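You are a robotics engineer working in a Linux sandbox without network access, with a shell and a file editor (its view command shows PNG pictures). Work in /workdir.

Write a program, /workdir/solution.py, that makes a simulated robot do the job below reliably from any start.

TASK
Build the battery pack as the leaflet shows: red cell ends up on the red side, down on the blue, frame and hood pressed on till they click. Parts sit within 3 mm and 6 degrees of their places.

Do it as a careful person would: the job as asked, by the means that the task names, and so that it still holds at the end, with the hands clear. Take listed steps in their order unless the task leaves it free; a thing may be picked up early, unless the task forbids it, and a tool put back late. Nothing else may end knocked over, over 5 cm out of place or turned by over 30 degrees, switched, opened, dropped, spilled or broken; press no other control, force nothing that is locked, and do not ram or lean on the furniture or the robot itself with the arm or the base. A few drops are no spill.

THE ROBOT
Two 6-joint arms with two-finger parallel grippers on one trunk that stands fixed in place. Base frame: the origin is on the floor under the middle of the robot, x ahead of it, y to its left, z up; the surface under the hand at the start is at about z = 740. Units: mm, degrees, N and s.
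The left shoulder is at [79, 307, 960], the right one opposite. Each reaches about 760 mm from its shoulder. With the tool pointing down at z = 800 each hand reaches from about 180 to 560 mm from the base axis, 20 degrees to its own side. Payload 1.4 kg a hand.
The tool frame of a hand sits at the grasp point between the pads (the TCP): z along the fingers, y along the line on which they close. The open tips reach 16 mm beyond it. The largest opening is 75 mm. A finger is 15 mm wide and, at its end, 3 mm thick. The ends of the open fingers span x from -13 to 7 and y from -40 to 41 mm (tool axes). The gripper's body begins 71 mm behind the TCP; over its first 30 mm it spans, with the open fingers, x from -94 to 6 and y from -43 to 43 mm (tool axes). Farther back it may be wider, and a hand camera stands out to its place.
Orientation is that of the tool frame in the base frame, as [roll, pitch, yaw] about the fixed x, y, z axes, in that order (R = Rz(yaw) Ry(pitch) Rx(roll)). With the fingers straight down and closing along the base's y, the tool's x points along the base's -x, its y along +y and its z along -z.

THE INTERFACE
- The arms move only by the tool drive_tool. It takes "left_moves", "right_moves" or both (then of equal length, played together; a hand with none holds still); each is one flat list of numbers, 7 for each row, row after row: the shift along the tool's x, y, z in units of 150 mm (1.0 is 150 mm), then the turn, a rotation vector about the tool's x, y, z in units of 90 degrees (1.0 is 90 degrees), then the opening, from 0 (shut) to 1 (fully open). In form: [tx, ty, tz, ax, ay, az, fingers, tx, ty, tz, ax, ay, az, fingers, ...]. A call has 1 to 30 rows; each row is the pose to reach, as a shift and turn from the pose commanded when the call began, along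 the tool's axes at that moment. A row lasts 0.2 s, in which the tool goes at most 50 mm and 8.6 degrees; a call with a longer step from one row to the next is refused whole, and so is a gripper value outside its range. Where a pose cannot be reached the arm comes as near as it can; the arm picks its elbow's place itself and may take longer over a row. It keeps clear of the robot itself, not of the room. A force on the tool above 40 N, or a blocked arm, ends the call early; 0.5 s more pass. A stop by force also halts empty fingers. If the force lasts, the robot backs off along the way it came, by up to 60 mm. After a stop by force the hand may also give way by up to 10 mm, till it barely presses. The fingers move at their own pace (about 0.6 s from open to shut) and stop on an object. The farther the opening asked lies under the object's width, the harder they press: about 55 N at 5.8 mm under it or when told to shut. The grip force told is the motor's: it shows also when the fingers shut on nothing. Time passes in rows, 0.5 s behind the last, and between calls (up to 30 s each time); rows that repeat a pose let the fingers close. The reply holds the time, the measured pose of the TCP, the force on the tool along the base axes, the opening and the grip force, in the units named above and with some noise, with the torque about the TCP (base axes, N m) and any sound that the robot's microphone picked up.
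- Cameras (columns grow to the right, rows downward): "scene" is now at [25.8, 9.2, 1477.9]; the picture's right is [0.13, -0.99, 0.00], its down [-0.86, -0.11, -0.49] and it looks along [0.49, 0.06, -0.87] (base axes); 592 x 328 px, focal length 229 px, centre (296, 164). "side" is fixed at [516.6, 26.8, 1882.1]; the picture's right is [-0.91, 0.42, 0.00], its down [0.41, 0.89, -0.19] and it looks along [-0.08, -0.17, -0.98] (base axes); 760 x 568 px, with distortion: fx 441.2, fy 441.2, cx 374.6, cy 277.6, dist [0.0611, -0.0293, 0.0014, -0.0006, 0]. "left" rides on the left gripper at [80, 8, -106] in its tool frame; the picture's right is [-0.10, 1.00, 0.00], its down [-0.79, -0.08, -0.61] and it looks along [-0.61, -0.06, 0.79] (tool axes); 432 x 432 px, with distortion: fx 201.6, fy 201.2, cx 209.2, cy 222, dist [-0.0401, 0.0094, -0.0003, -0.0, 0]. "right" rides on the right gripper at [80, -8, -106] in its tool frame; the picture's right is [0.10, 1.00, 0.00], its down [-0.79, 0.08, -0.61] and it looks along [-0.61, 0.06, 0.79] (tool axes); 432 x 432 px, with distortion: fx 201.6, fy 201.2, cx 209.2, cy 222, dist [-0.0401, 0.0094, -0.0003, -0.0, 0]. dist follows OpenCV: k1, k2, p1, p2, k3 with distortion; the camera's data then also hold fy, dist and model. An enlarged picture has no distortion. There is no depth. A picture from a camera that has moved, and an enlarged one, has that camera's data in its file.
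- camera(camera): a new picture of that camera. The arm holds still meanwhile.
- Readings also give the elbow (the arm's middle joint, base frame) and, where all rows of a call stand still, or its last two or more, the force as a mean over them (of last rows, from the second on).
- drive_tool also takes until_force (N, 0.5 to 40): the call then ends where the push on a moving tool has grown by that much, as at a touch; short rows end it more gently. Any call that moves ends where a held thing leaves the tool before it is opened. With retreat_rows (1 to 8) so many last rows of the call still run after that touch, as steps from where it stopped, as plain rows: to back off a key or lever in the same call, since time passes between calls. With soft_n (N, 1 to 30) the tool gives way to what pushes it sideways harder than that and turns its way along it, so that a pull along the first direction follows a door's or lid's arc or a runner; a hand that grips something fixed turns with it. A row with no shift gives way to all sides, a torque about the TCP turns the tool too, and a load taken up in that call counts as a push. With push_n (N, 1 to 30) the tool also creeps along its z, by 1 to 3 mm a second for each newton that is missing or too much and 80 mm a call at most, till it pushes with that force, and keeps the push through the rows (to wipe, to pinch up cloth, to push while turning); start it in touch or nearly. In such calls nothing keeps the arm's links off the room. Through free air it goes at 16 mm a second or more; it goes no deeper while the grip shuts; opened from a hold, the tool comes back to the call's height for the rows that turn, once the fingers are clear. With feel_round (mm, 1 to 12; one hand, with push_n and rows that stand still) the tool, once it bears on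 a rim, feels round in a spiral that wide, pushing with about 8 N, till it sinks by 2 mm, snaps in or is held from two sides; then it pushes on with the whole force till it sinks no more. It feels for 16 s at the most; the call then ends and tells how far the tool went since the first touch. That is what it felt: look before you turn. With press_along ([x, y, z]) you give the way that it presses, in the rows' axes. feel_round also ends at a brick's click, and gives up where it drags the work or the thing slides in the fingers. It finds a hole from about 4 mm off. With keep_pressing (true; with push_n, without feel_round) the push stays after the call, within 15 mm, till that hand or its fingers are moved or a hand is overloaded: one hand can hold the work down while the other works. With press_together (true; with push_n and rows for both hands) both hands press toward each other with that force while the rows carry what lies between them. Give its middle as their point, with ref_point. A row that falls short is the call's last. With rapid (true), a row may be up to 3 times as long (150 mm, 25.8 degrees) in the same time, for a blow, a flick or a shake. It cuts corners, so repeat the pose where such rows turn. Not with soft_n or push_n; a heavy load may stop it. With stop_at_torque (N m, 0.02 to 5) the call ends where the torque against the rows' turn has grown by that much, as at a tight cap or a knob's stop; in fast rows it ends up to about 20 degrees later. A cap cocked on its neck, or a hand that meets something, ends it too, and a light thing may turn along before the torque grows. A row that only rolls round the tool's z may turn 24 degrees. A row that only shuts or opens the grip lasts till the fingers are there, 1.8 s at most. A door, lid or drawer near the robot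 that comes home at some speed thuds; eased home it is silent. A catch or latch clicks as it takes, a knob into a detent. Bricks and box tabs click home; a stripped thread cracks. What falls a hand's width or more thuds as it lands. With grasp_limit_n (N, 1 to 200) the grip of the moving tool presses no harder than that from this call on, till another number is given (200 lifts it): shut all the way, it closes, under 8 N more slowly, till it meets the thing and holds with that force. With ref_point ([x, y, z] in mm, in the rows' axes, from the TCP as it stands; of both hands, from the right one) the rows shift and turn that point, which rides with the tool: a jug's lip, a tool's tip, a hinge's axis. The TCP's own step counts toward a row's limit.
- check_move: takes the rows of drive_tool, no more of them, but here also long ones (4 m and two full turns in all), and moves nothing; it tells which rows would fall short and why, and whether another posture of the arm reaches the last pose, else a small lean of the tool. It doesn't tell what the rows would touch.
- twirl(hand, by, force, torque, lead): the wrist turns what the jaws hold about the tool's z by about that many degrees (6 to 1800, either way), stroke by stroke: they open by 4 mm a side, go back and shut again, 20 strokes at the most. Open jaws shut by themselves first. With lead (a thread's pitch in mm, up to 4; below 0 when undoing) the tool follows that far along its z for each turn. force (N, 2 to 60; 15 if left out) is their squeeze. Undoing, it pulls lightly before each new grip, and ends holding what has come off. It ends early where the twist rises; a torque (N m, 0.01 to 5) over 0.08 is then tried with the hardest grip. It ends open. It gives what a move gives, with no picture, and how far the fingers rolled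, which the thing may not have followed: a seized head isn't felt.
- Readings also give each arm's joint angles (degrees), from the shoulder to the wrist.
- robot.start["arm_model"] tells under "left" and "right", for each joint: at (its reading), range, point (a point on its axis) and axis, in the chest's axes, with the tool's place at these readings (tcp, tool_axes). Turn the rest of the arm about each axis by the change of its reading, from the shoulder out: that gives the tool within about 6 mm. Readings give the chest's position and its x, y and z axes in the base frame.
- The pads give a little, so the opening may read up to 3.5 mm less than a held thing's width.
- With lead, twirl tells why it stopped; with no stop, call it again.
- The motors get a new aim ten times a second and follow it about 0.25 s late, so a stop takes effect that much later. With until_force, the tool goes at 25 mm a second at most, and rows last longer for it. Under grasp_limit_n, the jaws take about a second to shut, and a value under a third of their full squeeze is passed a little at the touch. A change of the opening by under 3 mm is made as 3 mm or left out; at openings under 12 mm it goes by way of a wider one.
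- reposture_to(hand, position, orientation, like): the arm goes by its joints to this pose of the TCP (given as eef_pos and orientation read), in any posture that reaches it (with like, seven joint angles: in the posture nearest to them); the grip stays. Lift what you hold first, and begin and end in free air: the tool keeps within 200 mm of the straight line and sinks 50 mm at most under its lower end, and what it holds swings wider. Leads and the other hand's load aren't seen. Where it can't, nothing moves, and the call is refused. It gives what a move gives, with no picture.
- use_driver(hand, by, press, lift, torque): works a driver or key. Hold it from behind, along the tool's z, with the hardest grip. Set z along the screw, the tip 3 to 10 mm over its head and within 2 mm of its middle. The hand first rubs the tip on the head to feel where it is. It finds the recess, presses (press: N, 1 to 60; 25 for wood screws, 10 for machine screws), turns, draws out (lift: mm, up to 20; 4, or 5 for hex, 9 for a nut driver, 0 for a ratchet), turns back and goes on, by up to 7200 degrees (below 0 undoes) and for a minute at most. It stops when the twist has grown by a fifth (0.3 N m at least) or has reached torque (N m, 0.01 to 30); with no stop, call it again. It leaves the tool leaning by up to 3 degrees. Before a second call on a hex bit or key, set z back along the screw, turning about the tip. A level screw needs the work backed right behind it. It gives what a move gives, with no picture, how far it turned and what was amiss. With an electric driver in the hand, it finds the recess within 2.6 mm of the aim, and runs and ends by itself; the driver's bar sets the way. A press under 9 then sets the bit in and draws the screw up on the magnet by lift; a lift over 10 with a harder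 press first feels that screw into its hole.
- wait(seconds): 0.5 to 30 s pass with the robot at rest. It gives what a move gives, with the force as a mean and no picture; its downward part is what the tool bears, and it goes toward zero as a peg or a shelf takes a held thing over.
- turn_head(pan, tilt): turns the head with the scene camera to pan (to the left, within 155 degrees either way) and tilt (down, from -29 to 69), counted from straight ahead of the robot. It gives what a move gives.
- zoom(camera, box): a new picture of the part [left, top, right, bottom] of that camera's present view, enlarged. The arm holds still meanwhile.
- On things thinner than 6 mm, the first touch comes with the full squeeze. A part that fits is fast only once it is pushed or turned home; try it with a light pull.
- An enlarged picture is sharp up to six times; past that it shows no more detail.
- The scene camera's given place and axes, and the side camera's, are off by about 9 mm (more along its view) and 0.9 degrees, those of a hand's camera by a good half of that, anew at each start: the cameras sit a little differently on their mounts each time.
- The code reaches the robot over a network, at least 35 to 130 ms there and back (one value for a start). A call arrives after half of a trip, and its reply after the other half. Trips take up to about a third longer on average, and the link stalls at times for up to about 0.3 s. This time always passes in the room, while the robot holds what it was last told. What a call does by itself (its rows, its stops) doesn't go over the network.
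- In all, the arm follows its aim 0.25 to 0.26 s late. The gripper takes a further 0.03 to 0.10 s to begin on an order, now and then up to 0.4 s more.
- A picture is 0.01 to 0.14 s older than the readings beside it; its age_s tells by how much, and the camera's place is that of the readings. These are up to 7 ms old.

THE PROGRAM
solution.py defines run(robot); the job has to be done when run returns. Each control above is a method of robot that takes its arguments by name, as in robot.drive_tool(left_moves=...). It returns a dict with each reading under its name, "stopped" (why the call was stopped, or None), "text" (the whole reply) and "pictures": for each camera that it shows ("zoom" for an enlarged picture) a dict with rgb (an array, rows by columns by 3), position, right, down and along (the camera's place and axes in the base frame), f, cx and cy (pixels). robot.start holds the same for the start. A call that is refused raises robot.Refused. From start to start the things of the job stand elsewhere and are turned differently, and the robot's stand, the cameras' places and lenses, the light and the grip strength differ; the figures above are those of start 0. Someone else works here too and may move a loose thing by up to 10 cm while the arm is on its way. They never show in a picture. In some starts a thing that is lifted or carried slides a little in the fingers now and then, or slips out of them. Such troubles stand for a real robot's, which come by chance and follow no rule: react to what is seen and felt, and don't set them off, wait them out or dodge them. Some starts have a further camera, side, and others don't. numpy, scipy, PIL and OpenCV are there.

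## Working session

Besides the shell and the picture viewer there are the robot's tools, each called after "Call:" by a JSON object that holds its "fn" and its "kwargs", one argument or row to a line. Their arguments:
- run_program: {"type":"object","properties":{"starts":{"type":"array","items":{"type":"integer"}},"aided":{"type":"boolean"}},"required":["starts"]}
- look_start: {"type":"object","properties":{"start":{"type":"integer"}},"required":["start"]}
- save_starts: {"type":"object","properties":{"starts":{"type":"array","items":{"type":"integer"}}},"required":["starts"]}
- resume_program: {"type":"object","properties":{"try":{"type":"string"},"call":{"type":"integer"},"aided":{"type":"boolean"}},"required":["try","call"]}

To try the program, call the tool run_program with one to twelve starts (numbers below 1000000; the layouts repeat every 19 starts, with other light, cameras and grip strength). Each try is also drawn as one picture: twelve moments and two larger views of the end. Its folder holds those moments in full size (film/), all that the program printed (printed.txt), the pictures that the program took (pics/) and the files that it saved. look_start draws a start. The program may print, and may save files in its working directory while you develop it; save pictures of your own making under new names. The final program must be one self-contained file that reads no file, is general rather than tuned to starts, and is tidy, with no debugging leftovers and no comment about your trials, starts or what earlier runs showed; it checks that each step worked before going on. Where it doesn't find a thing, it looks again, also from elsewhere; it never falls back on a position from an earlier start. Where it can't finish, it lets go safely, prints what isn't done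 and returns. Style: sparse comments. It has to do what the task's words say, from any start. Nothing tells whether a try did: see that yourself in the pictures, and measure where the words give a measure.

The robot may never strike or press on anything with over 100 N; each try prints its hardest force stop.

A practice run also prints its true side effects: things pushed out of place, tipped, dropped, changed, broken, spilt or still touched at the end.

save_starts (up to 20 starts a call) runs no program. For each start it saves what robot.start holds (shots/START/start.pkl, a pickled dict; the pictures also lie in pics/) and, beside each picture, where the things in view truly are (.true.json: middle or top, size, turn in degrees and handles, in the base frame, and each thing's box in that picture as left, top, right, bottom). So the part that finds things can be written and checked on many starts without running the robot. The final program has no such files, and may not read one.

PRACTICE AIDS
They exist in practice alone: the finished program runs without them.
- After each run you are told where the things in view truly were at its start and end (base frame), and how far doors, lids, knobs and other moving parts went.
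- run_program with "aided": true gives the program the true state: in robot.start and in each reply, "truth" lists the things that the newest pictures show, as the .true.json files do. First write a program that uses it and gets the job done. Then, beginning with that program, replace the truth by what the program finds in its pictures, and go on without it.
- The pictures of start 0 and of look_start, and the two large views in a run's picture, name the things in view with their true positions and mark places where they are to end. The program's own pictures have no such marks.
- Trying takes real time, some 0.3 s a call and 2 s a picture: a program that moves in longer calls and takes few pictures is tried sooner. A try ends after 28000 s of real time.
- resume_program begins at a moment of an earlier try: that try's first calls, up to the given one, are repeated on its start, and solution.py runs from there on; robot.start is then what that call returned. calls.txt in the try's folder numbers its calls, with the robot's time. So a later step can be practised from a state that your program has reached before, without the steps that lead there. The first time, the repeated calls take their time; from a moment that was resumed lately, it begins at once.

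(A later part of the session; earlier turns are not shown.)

Call:
{"fn": "run_program", "kwargs": {
  "starts": [187,189,195,198,199,203,205,207,232,219,223,315]
}}

```text
start 187: the program ran to its end; ended at 1078 s after 605 calls; force stops 0; side effects: none; picture: runs/066_start187/film.png
truly, at the start (base frame, mm): green pack cell middle [399.0, 304.0, 775.0], turned -75.0 degrees; green pack cell middle [427.0, 19.0, 775.0], turned 3.0 degrees; green pack cell middle [450.0, -63.0, 775.0], turned -168.0 degrees; green pack cell middle [618.0, 187.0, 779.0], turned -67.0 degrees; green pack cell middle [552.0, 213.0, 779.0], turned -67.0 degrees; green pack cell middle [578.0, 279.0, 779.0], turned -67.0 degrees; red bus bar middle [437.0, -468.0, 754.0], turned 68.0 degrees; blue bus bar middle [398.0, -294.0, 754.0], turned 86.0 degrees; green circuit board middle [314.0, -45.0, 749.0], turned 83.0 degrees; white spacer frame middle [534.0, -278.0, 749.0], turned -86.0 degrees; clear pack hood middle [663.0, -275.0, 773.0], turned 9.0 degrees; thing middle [521.0, 565.0, 778.0], turned -90.0 degrees; pack base middle [580.0, -40.0, 781.0], turned -90.0 degrees; thing middle [627.0, 565.0, 778.0], turned -90.0 degrees; yellow cell holder middle [575.0, 223.0, 751.0], turned -67.0 degrees
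truly, at the end (base frame, mm): green pack cell middle [567.0, -14.0, 789.0], turned -2.0 degrees; green pack cell middle [567.0, -40.0, 789.0], turned -8.0 degrees; green pack cell middle [567.0, -66.0, 789.0], turned -168.0 degrees; green pack cell middle [593.0, -65.0, 789.0], turned -102.0 degrees; green pack cell middle [593.0, -40.0, 789.0], turned -79.0 degrees; green pack cell middle [593.0, -14.0, 789.0], turned -106.0 degrees; red bus bar middle [567.0, -40.0, 838.0], turned -90.0 degrees; blue bus bar middle [594.0, -40.0, 838.0], turned -91.0 degrees; green circuit board middle [581.0, -40.0, 842.0], turned -90.0 degrees; white spacer frame middle [580.0, -40.0, 822.0], turned -91.0 degrees; clear pack hood middle [580.0, -40.0, 824.0], turned 90.0 degrees
Setback: the left arm was stopped
Setback: the hood is not where it was
The pack is built.

start 189: the program ran to its end; ended at 1063 s after 617 calls; force stops 0; side effects: none; picture: runs/066_start189/film.png
truly, at the start (base frame, mm): green pack cell middle [517.0, 149.0, 775.0], turned 120.0 degrees; green pack cell middle [606.0, 273.0, 775.0], turned -102.0 degrees; green pack cell middle [410.0, 202.0, 775.0], turned -2.0 degrees; green pack cell middle [484.0, 305.0, 779.0], turned -69.0 degrees; green pack cell middle [419.0, 334.0, 779.0], turned -69.0 degrees; green pack cell middle [449.0, 399.0, 779.0], turned -69.0 degrees; red bus bar middle [560.0, -198.0, 754.0], turned -32.0 degrees; blue bus bar middle [467.0, 69.0, 754.0], turned 79.0 degrees; green circuit board middle [375.0, 55.0, 749.0], turned 120.0 degrees; white spacer frame middle [368.0, -119.0, 749.0], turned -165.0 degrees; clear pack hood middle [668.0, -365.0, 773.0], turned -34.0 degrees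; yellow cell holder middle [443.0, 343.0, 751.0], turned -69.0 degrees; pack base middle [630.0, 60.0, 781.0], turned -90.0 degrees
truly, at the end (base frame, mm): green pack cell middle [616.0, 34.0, 789.0], turned 100.0 degrees; green pack cell middle [616.0, 60.0, 789.0], turned -123.0 degrees; green pack cell middle [617.0, 86.0, 789.0], turned -5.0 degrees; green pack cell middle [643.0, 60.0, 789.0], turned -79.0 degrees; green pack cell middle [643.0, 86.0, 789.0], turned -101.0 degrees; green pack cell middle [643.0, 34.0, 789.0], turned -90.0 degrees; red bus bar middle [616.0, 60.0, 838.0], turned -90.0 degrees; blue bus bar middle [642.0, 60.0, 838.0], turned -90.0 degrees; green circuit board middle [628.0, 61.0, 842.0], turned -90.0 degrees; white spacer frame middle [629.0, 60.0, 822.0], turned -90.0 degrees; clear pack hood middle [629.0, 60.0, 824.0], turned 90.0 degrees
The pack is built.

start 195: the program did not end by itself; ended at 6 s after 13 calls; force stops 0; side effects: none; picture: runs/066_start195/film.png
truly, at the start (base frame, mm): green pack cell middle [464.0, 456.0, 775.0], turned 21.0 degrees; green pack cell middle [570.0, 77.0, 775.0], turned -17.0 degrees; green pack cell middle [488.0, 143.0, 775.0], turned 130.0 degrees; green pack cell middle [597.0, 266.0, 779.0], turned -103.0 degrees; green pack cell middle [560.0, 326.0, 779.0], turned -103.0 degrees; green pack cell middle [620.0, 363.0, 779.0], turned -103.0 degrees; red bus bar middle [656.0, -124.0, 754.0], turned 67.0 degrees; blue bus bar middle [531.0, -228.0, 754.0], turned -130.0 degrees; green circuit board middle [420.0, 47.0, 749.0], turned -117.0 degrees; white spacer frame middle [445.0, -90.0, 749.0], turned -160.0 degrees; clear pack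 hood middle [372.0, -341.0, 773.0], turned -20.0 degrees; yellow cell holder middle [584.0, 320.0, 751.0], turned -103.0 degrees; thing middle [619.0, -545.0, 779.0], turned -90.0 degrees; pack base middle [680.0, 60.0, 781.0], turned -90.0 degrees
truly, at the end (base frame, mm): green pack cell middle [464.0, 456.0, 775.0], turned 21.0 degrees; green pack cell middle [570.0, 77.0, 775.0], turned -17.0 degrees; green pack cell middle [488.0, 143.0, 775.0], turned 130.0 degrees; green pack cell middle [597.0, 266.0, 779.0], turned -103.0 degrees; green pack cell middle [560.0, 326.0, 779.0], turned -103.0 degrees; green pack cell middle [620.0, 363.0, 779.0], turned -103.0 degrees; red bus bar middle [656.0, -124.0, 754.0], turned 67.0 degrees; blue bus bar middle [531.0, -228.0, 754.0], turned -130.0 degrees; green circuit board middle [420.0, 47.0, 749.0], turned -117.0 degrees; white spacer frame middle [445.0, -90.0, 749.0], turned -160.0 degrees; clear pack hood middle [372.0, -341.0, 773.0], turned -20.0 degrees

start 198: the program ran to its end; ended at 1193 s after 647 calls; force stops 0; side effects: none; picture: runs/066_start198/film.png
truly, at the start (base frame, mm): green pack cell middle [706.0, 105.0, 775.0], turned 11.0 degrees; green pack cell middle [619.0, 76.0, 775.0], turned -162.0 degrees; green pack cell middle [495.0, 59.0, 775.0], turned -165.0 degrees; green pack cell middle [572.0, 216.0, 779.0], turned -68.0 degrees; green pack cell middle [507.0, 243.0, 779.0], turned -68.0 degrees; green pack cell middle [535.0, 308.0, 779.0], turned -68.0 degrees; red bus bar middle [561.0, -386.0, 754.0], turned 90.0 degrees; blue bus bar middle [473.0, -495.0, 754.0], turned -119.0 degrees; green circuit board middle [429.0, -223.0,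 749.0], turned 83.0 degrees; white spacer frame middle [511.0, -97.0, 749.0], turned -17.0 degrees; clear pack hood middle [675.0, -334.0, 773.0], turned -152.0 degrees; yellow cell holder middle [530.0, 253.0, 751.0], turned -68.0 degrees; thing middle [621.0, 565.0, 778.0], turned -90.0 degrees
truly, at the end (base frame, mm): green pack cell middle [667.0, -14.0, 789.0], turned -11.0 degrees; green pack cell middle [666.0, -67.0, 789.0], turned -169.0 degrees; green pack cell middle [667.0, -41.0, 789.0], turned 169.0 degrees; green pack cell middle [692.0, -67.0, 789.0], turned -100.0 degrees; green pack cell middle [692.0, -41.0, 789.0], turned -101.0 degrees; green pack cell middle [693.0, -15.0, 789.0], turned -87.0 degrees; red bus bar middle [666.0, -41.0, 838.0], turned -90.0 degrees; blue bus bar middle [693.0, -40.0, 838.0], turned -90.0 degrees; green circuit board middle [679.0, -41.0, 842.0], turned -90.0 degrees; white spacer frame middle [679.0, -41.0, 822.0], turned -90.0 degrees; clear pack hood middle [679.0, -41.0, 824.0], turned 89.0 degrees
Setback: the right arm was stopped
The pack is built.

start 199: the program ran to its end; ended at 862 s after 480 calls; force stops 0; side effects: none; picture: runs/066_start199/film.png
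truly, at the start (base frame, mm): green pack cell middle [554.0, 284.0, 775.0], turned 102.0 degrees; green pack cell middle [416.0, 232.0, 775.0], turned -115.0 degrees; green pack cell middle [469.0, 256.0, 775.0], turned 156.0 degrees; green pack cell middle [493.0, 349.0, 779.0], turned -92.0 degrees; green pack cell middle [445.0, 400.0, 779.0], turned -92.0 degrees; green pack cell middle [496.0, 449.0, 779.0], turned -92.0 degrees; red bus bar middle [321.0, -124.0, 754.0], turned -107.0 degrees; blue bus bar middle [497.0, -40.0, 754.0], turned -93.0 degrees; green circuit board middle [485.0, 139.0, 749.0], turned -84.0 degrees; white spacer frame middle [354.0, 146.0, 749.0], turned 36.0 degrees; clear pack hood middle [728.0, -62.0, 773.0], turned -97.0 degrees; yellow cell holder middle [470.0, 400.0, 751.0], turned -92.0 degrees
truly, at the end (base frame, mm): green pack cell middle [617.0, 160.0, 789.0], turned 92.0 degrees; green pack cell middle [617.0, 186.0, 789.0], turned -115.0 degrees; green pack cell middle [617.0, 134.0, 789.0], turned 126.0 degrees; green pack cell middle [643.0, 134.0, 789.0], turned -122.0 degrees; green pack cell middle [643.0, 186.0, 789.0], turned -111.0 degrees; green pack cell middle [643.0, 160.0, 789.0], turned -122.0 degrees; red bus bar middle [617.0, 160.0, 838.0], turned -91.0 degrees; blue bus bar middle [643.0, 160.0, 838.0], turned -90.0 degrees; green circuit board middle [630.0, 160.0, 842.0], turned -90.0 degrees; white spacer frame middle [630.0, 160.0, 822.0], turned 90.0 degrees; clear pack hood middle [630.0, 160.0, 824.0], turned 91.0 degrees
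The pack is built.

start 203: the program ran to its end; ended at 841 s after 484 calls; force stops 0; side effects: none; picture: runs/066_start203/film.png
truly, at the start (base frame, mm): green pack cell middle [629.0, 63.0, 775.0], turned -51.0 degrees; green pack cell middle [489.0, 49.0, 775.0], turned -92.0 degrees; green pack cell middle [595.0, 12.0, 775.0], turned 7.0 degrees; green pack cell middle [521.0, 113.0, 779.0], turned -83.0 degrees; green pack cell middle [466.0, 156.0, 779.0], turned -83.0 degrees; green pack cell middle [510.0, 212.0, 779.0], turned -83.0 degrees; red bus bar middle [507.0, -421.0, 754.0], turned 54.0 degrees; blue bus bar middle [647.0, -311.0, 754.0], turned -69.0 degrees; green circuit board middle [482.0, -96.0, 749.0], turned -117.0 degrees; white spacer frame middle [333.0, -116.0, 749.0], turned 115.0 degrees; clear pack hood middle [331.0, -307.0, 773.0], turned 85.0 degrees; thing middle [571.0, 465.0, 778.0], turned -90.0 degrees; pack base middle [630.0, -140.0, 781.0], turned -90.0 degrees; yellow cell holder middle [490.0, 159.0, 751.0], turned -83.0 degrees; thing middle [571.0, 675.0, 778.0], turned -90.0 degrees
truly, at the end (base frame, mm): green pack cell middle [617.0, -114.0, 789.0], turned -57.0 degrees; green pack cell middle [617.0, -140.0, 789.0], turned -110.0 degrees; green pack cell middle [617.0, -166.0, 789.0], turned -12.0 degrees; green pack cell middle [643.0, -166.0, 789.0], turned -124.0 degrees; green pack cell middle [643.0, -140.0, 789.0], turned -124.0 degrees; green pack cell middle [643.0, -114.0, 789.0], turned -103.0 degrees; red bus bar middle [617.0, -140.0, 838.0], turned -91.0 degrees; blue bus bar middle [644.0, -140.0, 838.0], turned -90.0 degrees; green circuit board middle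 [631.0, -139.0, 842.0], turned -90.0 degrees; white spacer frame middle [630.0, -140.0, 822.0], turned 90.0 degrees; clear pack hood middle [630.0, -140.0, 824.0], turned 89.0 degrees
The pack is built.

start 205: the program did not end by itself; ended at 6 s after 13 calls; force stops 0; side effects: none; picture: runs/066_start205/film.png
truly, at the start (base frame, mm): green pack cell middle [671.0, 223.0, 775.0], turned -95.0 degrees; green pack cell middle [615.0, 352.0, 775.0], turned -135.0 degrees; green pack cell middle [359.0, 362.0, 775.0], turned 93.0 degrees; green pack cell middle [526.0, 289.0, 779.0], turned -98.0 degrees; green pack cell middle [483.0, 345.0, 779.0], turned -98.0 degrees; green pack cell middle [540.0, 388.0, 779.0], turned -98.0 degrees; red bus bar middle [414.0, -347.0, 754.0], turned -61.0 degrees; blue bus bar middle [394.0, -82.0, 754.0], turned -5.0 degrees; green circuit board middle [489.0, 135.0, 749.0], turned -141.0 degrees; white spacer frame middle [535.0, -107.0, 749.0], turned -142.0 degrees; clear pack hood middle [553.0, -250.0, 773.0], turned -48.0 degrees; thing middle [569.0, -545.0, 779.0], turned -90.0 degrees; yellow cell holder middle [508.0, 342.0, 751.0], turned -98.0 degrees
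truly, at the end (base frame, mm): green pack cell middle [671.0, 223.0, 775.0], turned -95.0 degrees; green pack cell middle [615.0, 352.0, 775.0], turned -135.0 degrees; green pack cell middle [359.0, 362.0, 775.0], turned 93.0 degrees; green pack cell middle [526.0, 289.0, 779.0], turned -98.0 degrees; green pack cell middle [483.0, 345.0, 779.0], turned -98.0 degrees; green pack cell middle [540.0, 388.0, 779.0], turned -98.0 degrees; red bus bar middle [414.0, -347.0, 754.0], turned -61.0 degrees; blue bus bar middle [394.0, -82.0, 754.0], turned -5.0 degrees; green circuit board middle [489.0, 135.0, 749.0], turned -141.0 degrees; white spacer frame middle [535.0, -107.0, 749.0], turned -142.0 degrees; clear pack hood middle [553.0, -250.0, 773.0], turned -48.0 degrees

start 207: the program ran to its end; ended at 1004 s after 573 calls; force stops 0; side effects: none; picture: runs/066_start207/film.png
truly, at the start (base frame, mm): green pack cell middle [520.0, 97.0, 775.0], turned -70.0 degrees; green pack cell middle [518.0, 197.0, 775.0], turned -157.0 degrees; green pack cell middle [540.0, -17.0, 775.0], turned -53.0 degrees; green pack cell middle [582.0, 299.0, 779.0], turned -75.0 degrees; green pack cell middle [521.0, 334.0, 779.0], turned -75.0 degrees; green pack cell middle [556.0, 395.0, 779.0], turned -75.0 degrees; red bus bar middle [404.0, -360.0, 754.0], turned -142.0 degrees; blue bus bar middle [495.0, -65.0, 754.0], turned 9.0 degrees; green circuit board middle [437.0, 41.0, 749.0], turned -104.0 degrees; white spacer frame middle [416.0, -208.0, 749.0], turned -7.0 degrees; clear pack hood middle [652.0, -211.0, 773.0], turned -111.0 degrees; yellow cell holder middle [545.0, 341.0, 751.0], turned -75.0 degrees; thing middle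 [569.0, -545.0, 779.0], turned -90.0 degrees; thing middle [571.0, 665.0, 778.0], turned -90.0 degrees
truly, at the end (base frame, mm): green pack cell middle [616.0, 60.0, 789.0], turned -70.0 degrees; green pack cell middle [616.0, 34.0, 789.0], turned -169.0 degrees; green pack cell middle [617.0, 86.0, 789.0], turned -43.0 degrees; green pack cell middle [642.0, 86.0, 789.0], turned -14.0 degrees; green pack cell middle [642.0, 60.0, 789.0], turned -104.0 degrees; green pack cell middle [642.0, 34.0, 789.0], turned -124.0 degrees; red bus bar middle [617.0, 61.0, 838.0], turned -91.0 degrees; blue bus bar middle [643.0, 60.0, 838.0], turned -91.0 degrees; green circuit board middle [630.0, 60.0, 842.0], turned -90.0 degrees; white spacer frame middle [630.0, 60.0, 822.0], turned 89.0 degrees; clear pack hood middle [630.0, 60.0, 824.0], turned 90.0 degrees
Setback: the left arm was stopped
The pack is built.

start 232: the program did not end by itself; ended at 6 s after 13 calls; force stops 0; side effects: none; picture: runs/066_start232/film.png
truly, at the start (base frame, mm): green pack cell middle [529.0, 118.0, 775.0], turned -177.0 degrees; green pack cell middle [580.0, 427.0, 775.0], turned 128.0 degrees; green pack cell middle [412.0, 242.0, 775.0], turned 25.0 degrees; green pack cell middle [558.0, 258.0, 779.0], turned -98.0 degrees; green pack cell middle [515.0, 315.0, 779.0], turned -98.0 degrees; green pack cell middle [572.0, 357.0, 779.0], turned -98.0 degrees; red bus bar middle [674.0, -107.0, 754.0], turned 80.0 degrees; blue bus bar middle [335.0, -341.0, 754.0], turned 143.0 degrees; green circuit board middle [502.0, 27.0, 749.0], turned 95.0 degrees; white spacer frame middle [399.0, 108.0, 749.0], turned 55.0 degrees; clear pack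 hood middle [784.0, -212.0, 773.0], turned -161.0 degrees; yellow cell holder middle [540.0, 311.0, 751.0], turned -98.0 degrees; pack base middle [630.0, 60.0, 781.0], turned -90.0 degrees; thing middle [571.0, 665.0, 778.0], turned -90.0 degrees
truly, at the end (base frame, mm): green pack cell middle [529.0, 118.0, 775.0], turned -177.0 degrees; green pack cell middle [580.0, 427.0, 775.0], turned 128.0 degrees; green pack cell middle [412.0, 242.0, 775.0], turned 25.0 degrees; green pack cell middle [558.0, 258.0, 779.0], turned -98.0 degrees; green pack cell middle [515.0, 315.0, 779.0], turned -98.0 degrees; green pack cell middle [572.0, 357.0, 779.0], turned -98.0 degrees; red bus bar middle [674.0, -107.0, 754.0], turned 80.0 degrees; blue bus bar middle [335.0, -341.0, 754.0], turned 143.0 degrees; green circuit board middle [502.0, 27.0, 749.0], turned 95.0 degrees; white spacer frame middle [399.0, 108.0, 749.0], turned 55.0 degrees; clear pack hood middle [784.0, -212.0, 773.0], turned -161.0 degrees

start 219: the program ran to its end; ended at 1019 s after 585 calls; force stops 0; side effects: none; picture: runs/066_start219/film.png
truly, at the start (base frame, mm): green pack cell middle [582.0, 251.0, 775.0], turned -121.0 degrees; green pack cell middle [750.0, 132.0, 775.0], turned -93.0 degrees; green pack cell middle [451.0, 7.0, 775.0], turned 155.0 degrees; green pack cell middle [506.0, 183.0, 779.0], turned -64.0 degrees; green pack cell middle [439.0, 206.0, 779.0], turned -64.0 degrees; green pack cell middle [462.0, 273.0, 779.0], turned -64.0 degrees; red bus bar middle [556.0, -474.0, 754.0], turned -166.0 degrees; blue bus bar middle [500.0, -395.0, 754.0], turned -14.0 degrees; green circuit board middle [559.0, -295.0, 749.0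], turned -23.0 degrees; white spacer frame middle [511.0, -170.0, 749.0], turned -5.0 degrees; clear pack hood middle [710.0, -235.0, 773.0], turned -21.0 degrees; yellow cell holder middle [462.0, 217.0, 751.0], turned -64.0 degrees; thing middle [621.0, 565.0, 778.0], turned -90.0 degrees; pack base middle [680.0, -40.0, 781.0], turned -90.0 degrees
truly, at the end (base frame, mm): green pack cell middle [667.0, -67.0, 789.0], turned -111.0 degrees; green pack cell middle [667.0, -15.0, 789.0], turned -112.0 degrees; green pack cell middle [667.0, -41.0, 789.0], turned 137.0 degrees; green pack cell middle [693.0, -67.0, 789.0], turned -101.0 degrees; green pack cell middle [693.0, -41.0, 789.0], turned -98.0 degrees; green pack cell middle [693.0, -14.0, 789.0], turned -96.0 degrees; red bus bar middle [667.0, -41.0, 838.0], turned -90.0 degrees; blue bus bar middle [692.0, -41.0, 838.0], turned -89.0 degrees; green circuit board middle [680.0, -41.0, 842.0], turned -90.0 degrees; white spacer frame middle [679.0, -41.0, 822.0], turned 91.0 degrees; clear pack hood middle [679.0, -41.0, 824.0], turned 90.0 degrees
The pack is built.

start 223: the program did not end by itself; ended at 5 s after 13 calls; force stops 0; side effects: none; picture: runs/066_start223/film.png
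truly, at the start (base frame, mm): green pack cell middle [528.0, 654.0, 775.0], turned -154.0 degrees; green pack cell middle [516.0, 372.0, 775.0], turned 18.0 degrees; green pack cell middle [406.0, 261.0, 775.0], turned -151.0 degrees; green pack cell middle [428.0, 398.0, 779.0], turned -87.0 degrees; green pack cell middle [376.0, 446.0, 779.0], turned -87.0 degrees; green pack cell middle [423.0, 498.0, 779.0], turned -87.0 degrees; red bus bar middle [458.0, -92.0, 754.0], turned 68.0 degrees; blue bus bar middle [402.0, 161.0, 754.0], turned 95.0 degrees; green circuit board middle [499.0, 69.0, 749.0], turned -23.0 degrees; white spacer frame middle [538.0, -87.0, 749.0], turned -97.0 degrees; clear pack hood middle [739.0, -105.0, 773.0], turned -34.0 degrees; yellow cell holder middle [401.0, 447.0, 751.0], turned -87.0 degrees; thing middle [569.0, -345.0, 779.0], turned -90.0 degrees; pack base middle [630.0, 260.0, 781.0], turned -90.0 degrees; thing middle [677.0, -345.0, 779.0], turned -90.0 degrees
truly, at the end (base frame, mm): green pack cell middle [528.0, 654.0, 775.0], turned -154.0 degrees; green pack cell middle [516.0, 372.0, 775.0], turned 18.0 degrees; green pack cell middle [406.0, 261.0, 775.0], turned -151.0 degrees; green pack cell middle [428.0, 398.0, 779.0], turned -87.0 degrees; green pack cell middle [376.0, 446.0, 779.0], turned -87.0 degrees; green pack cell middle [423.0, 498.0, 779.0], turned -87.0 degrees; red bus bar middle [458.0, -92.0, 754.0], turned 68.0 degrees; blue bus bar middle [402.0, 161.0, 754.0], turned 95.0 degrees; green circuit board middle [499.0, 69.0, 749.0], turned -23.0 degrees; white spacer frame middle [538.0, -87.0, 749.0], turned -97.0 degrees; clear pack hood middle [739.0, -105.0, 773.0], turned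 -34.0 degrees

start 315: the program ran to its end; ended at 1066 s after 571 calls; force stops 0; side effects: none; picture: runs/066_start315/film.png
truly, at the start (base frame, mm): green pack cell middle [351.0, -31.0, 775.0], turned 24.0 degrees; green pack cell middle [639.0, 47.0, 775.0], turned 121.0 degrees; green pack cell middle [562.0, 160.0, 775.0], turned -179.0 degrees; green pack cell middle [504.0, 139.0, 779.0], turned -88.0 degrees; green pack cell middle [452.0, 187.0, 779.0], turned -88.0 degrees; green pack cell middle [500.0, 239.0, 779.0], turned -88.0 degrees; red bus bar middle [779.0, -210.0, 754.0], turned -179.0 degrees; blue bus bar middle [383.0, -342.0, 754.0], turned 68.0 degrees; green circuit board middle [491.0, -60.0, 749.0], turned 131.0 degrees; white spacer frame middle [531.0, -264.0, 749.0], turned -58.0 degrees; clear pack hood middle [505.0, -411.0, 773.0], turned -22.0 degrees; thing middle [571.0, 515.0, 778.0], turned -90.0 degrees; yellow cell holder middle [477.0, 188.0, 751.0], turned -88.0 degrees; pack base middle [630.0, -90.0, 781.0], turned -90.0 degrees
truly, at the end (base frame, mm): green pack cell middle [616.0, -116.0, 789.0], turned 4.0 degrees; green pack cell middle [616.0, -90.0, 789.0], turned 102.0 degrees; green pack cell middle [617.0, -64.0, 789.0], turned 161.0 degrees; green pack cell middle [642.0, -90.0, 789.0], turned -101.0 degrees; green pack cell middle [642.0, -117.0, 789.0], turned -124.0 degrees; green pack cell middle [642.0, -65.0, 789.0], turned -107.0 degrees; red bus bar middle [616.0, -90.0, 838.0], turned -91.0 degrees; blue bus bar middle [643.0, -91.0, 838.0], turned -90.0 degrees; green circuit board middle [630.0, -90.0, 842.0], turned -90.0 degrees; white spacer frame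 middle [629.0, -90.0, 822.0], turned -90.0 degrees; clear pack hood middle [629.0, -90.0, 824.0], turned 89.0 degrees
The pack is built.
```

```bash
cd /workdir; free -m; ls runs/066_start195; cat runs/066_start195/printed.txt; cat runs/066_start195/calls.txt; cat runs/066_start195/log.txt
```

```text
               total        used        free      shared  buff/cache   available
Mem:            3984         374        3021          13         827        3609
Swap:              0           0           0
calls.txt
film
film.png
log.txt
pics
printed.txt
solution.py
survey0.pkl
1 1.9 s reposture_to
2 3.4 s reposture_to
3 4.6 s turn_head
4 4.7 s camera
5 4.8 s zoom
6 5.0 s zoom
7 5.0 s zoom
8 5.1 s zoom
9 5.2 s zoom
10 5.3 s zoom
11 5.5 s zoom
12 5.5 s zoom
13 5.7 s camera
  distrust left [0. 0. 0. 0. 0. 0. 0. 0. 0.] False
  distrust right [0. 0. 0. 0. 0. 0. 0. 0. 0.] False
  truth 0 []
```

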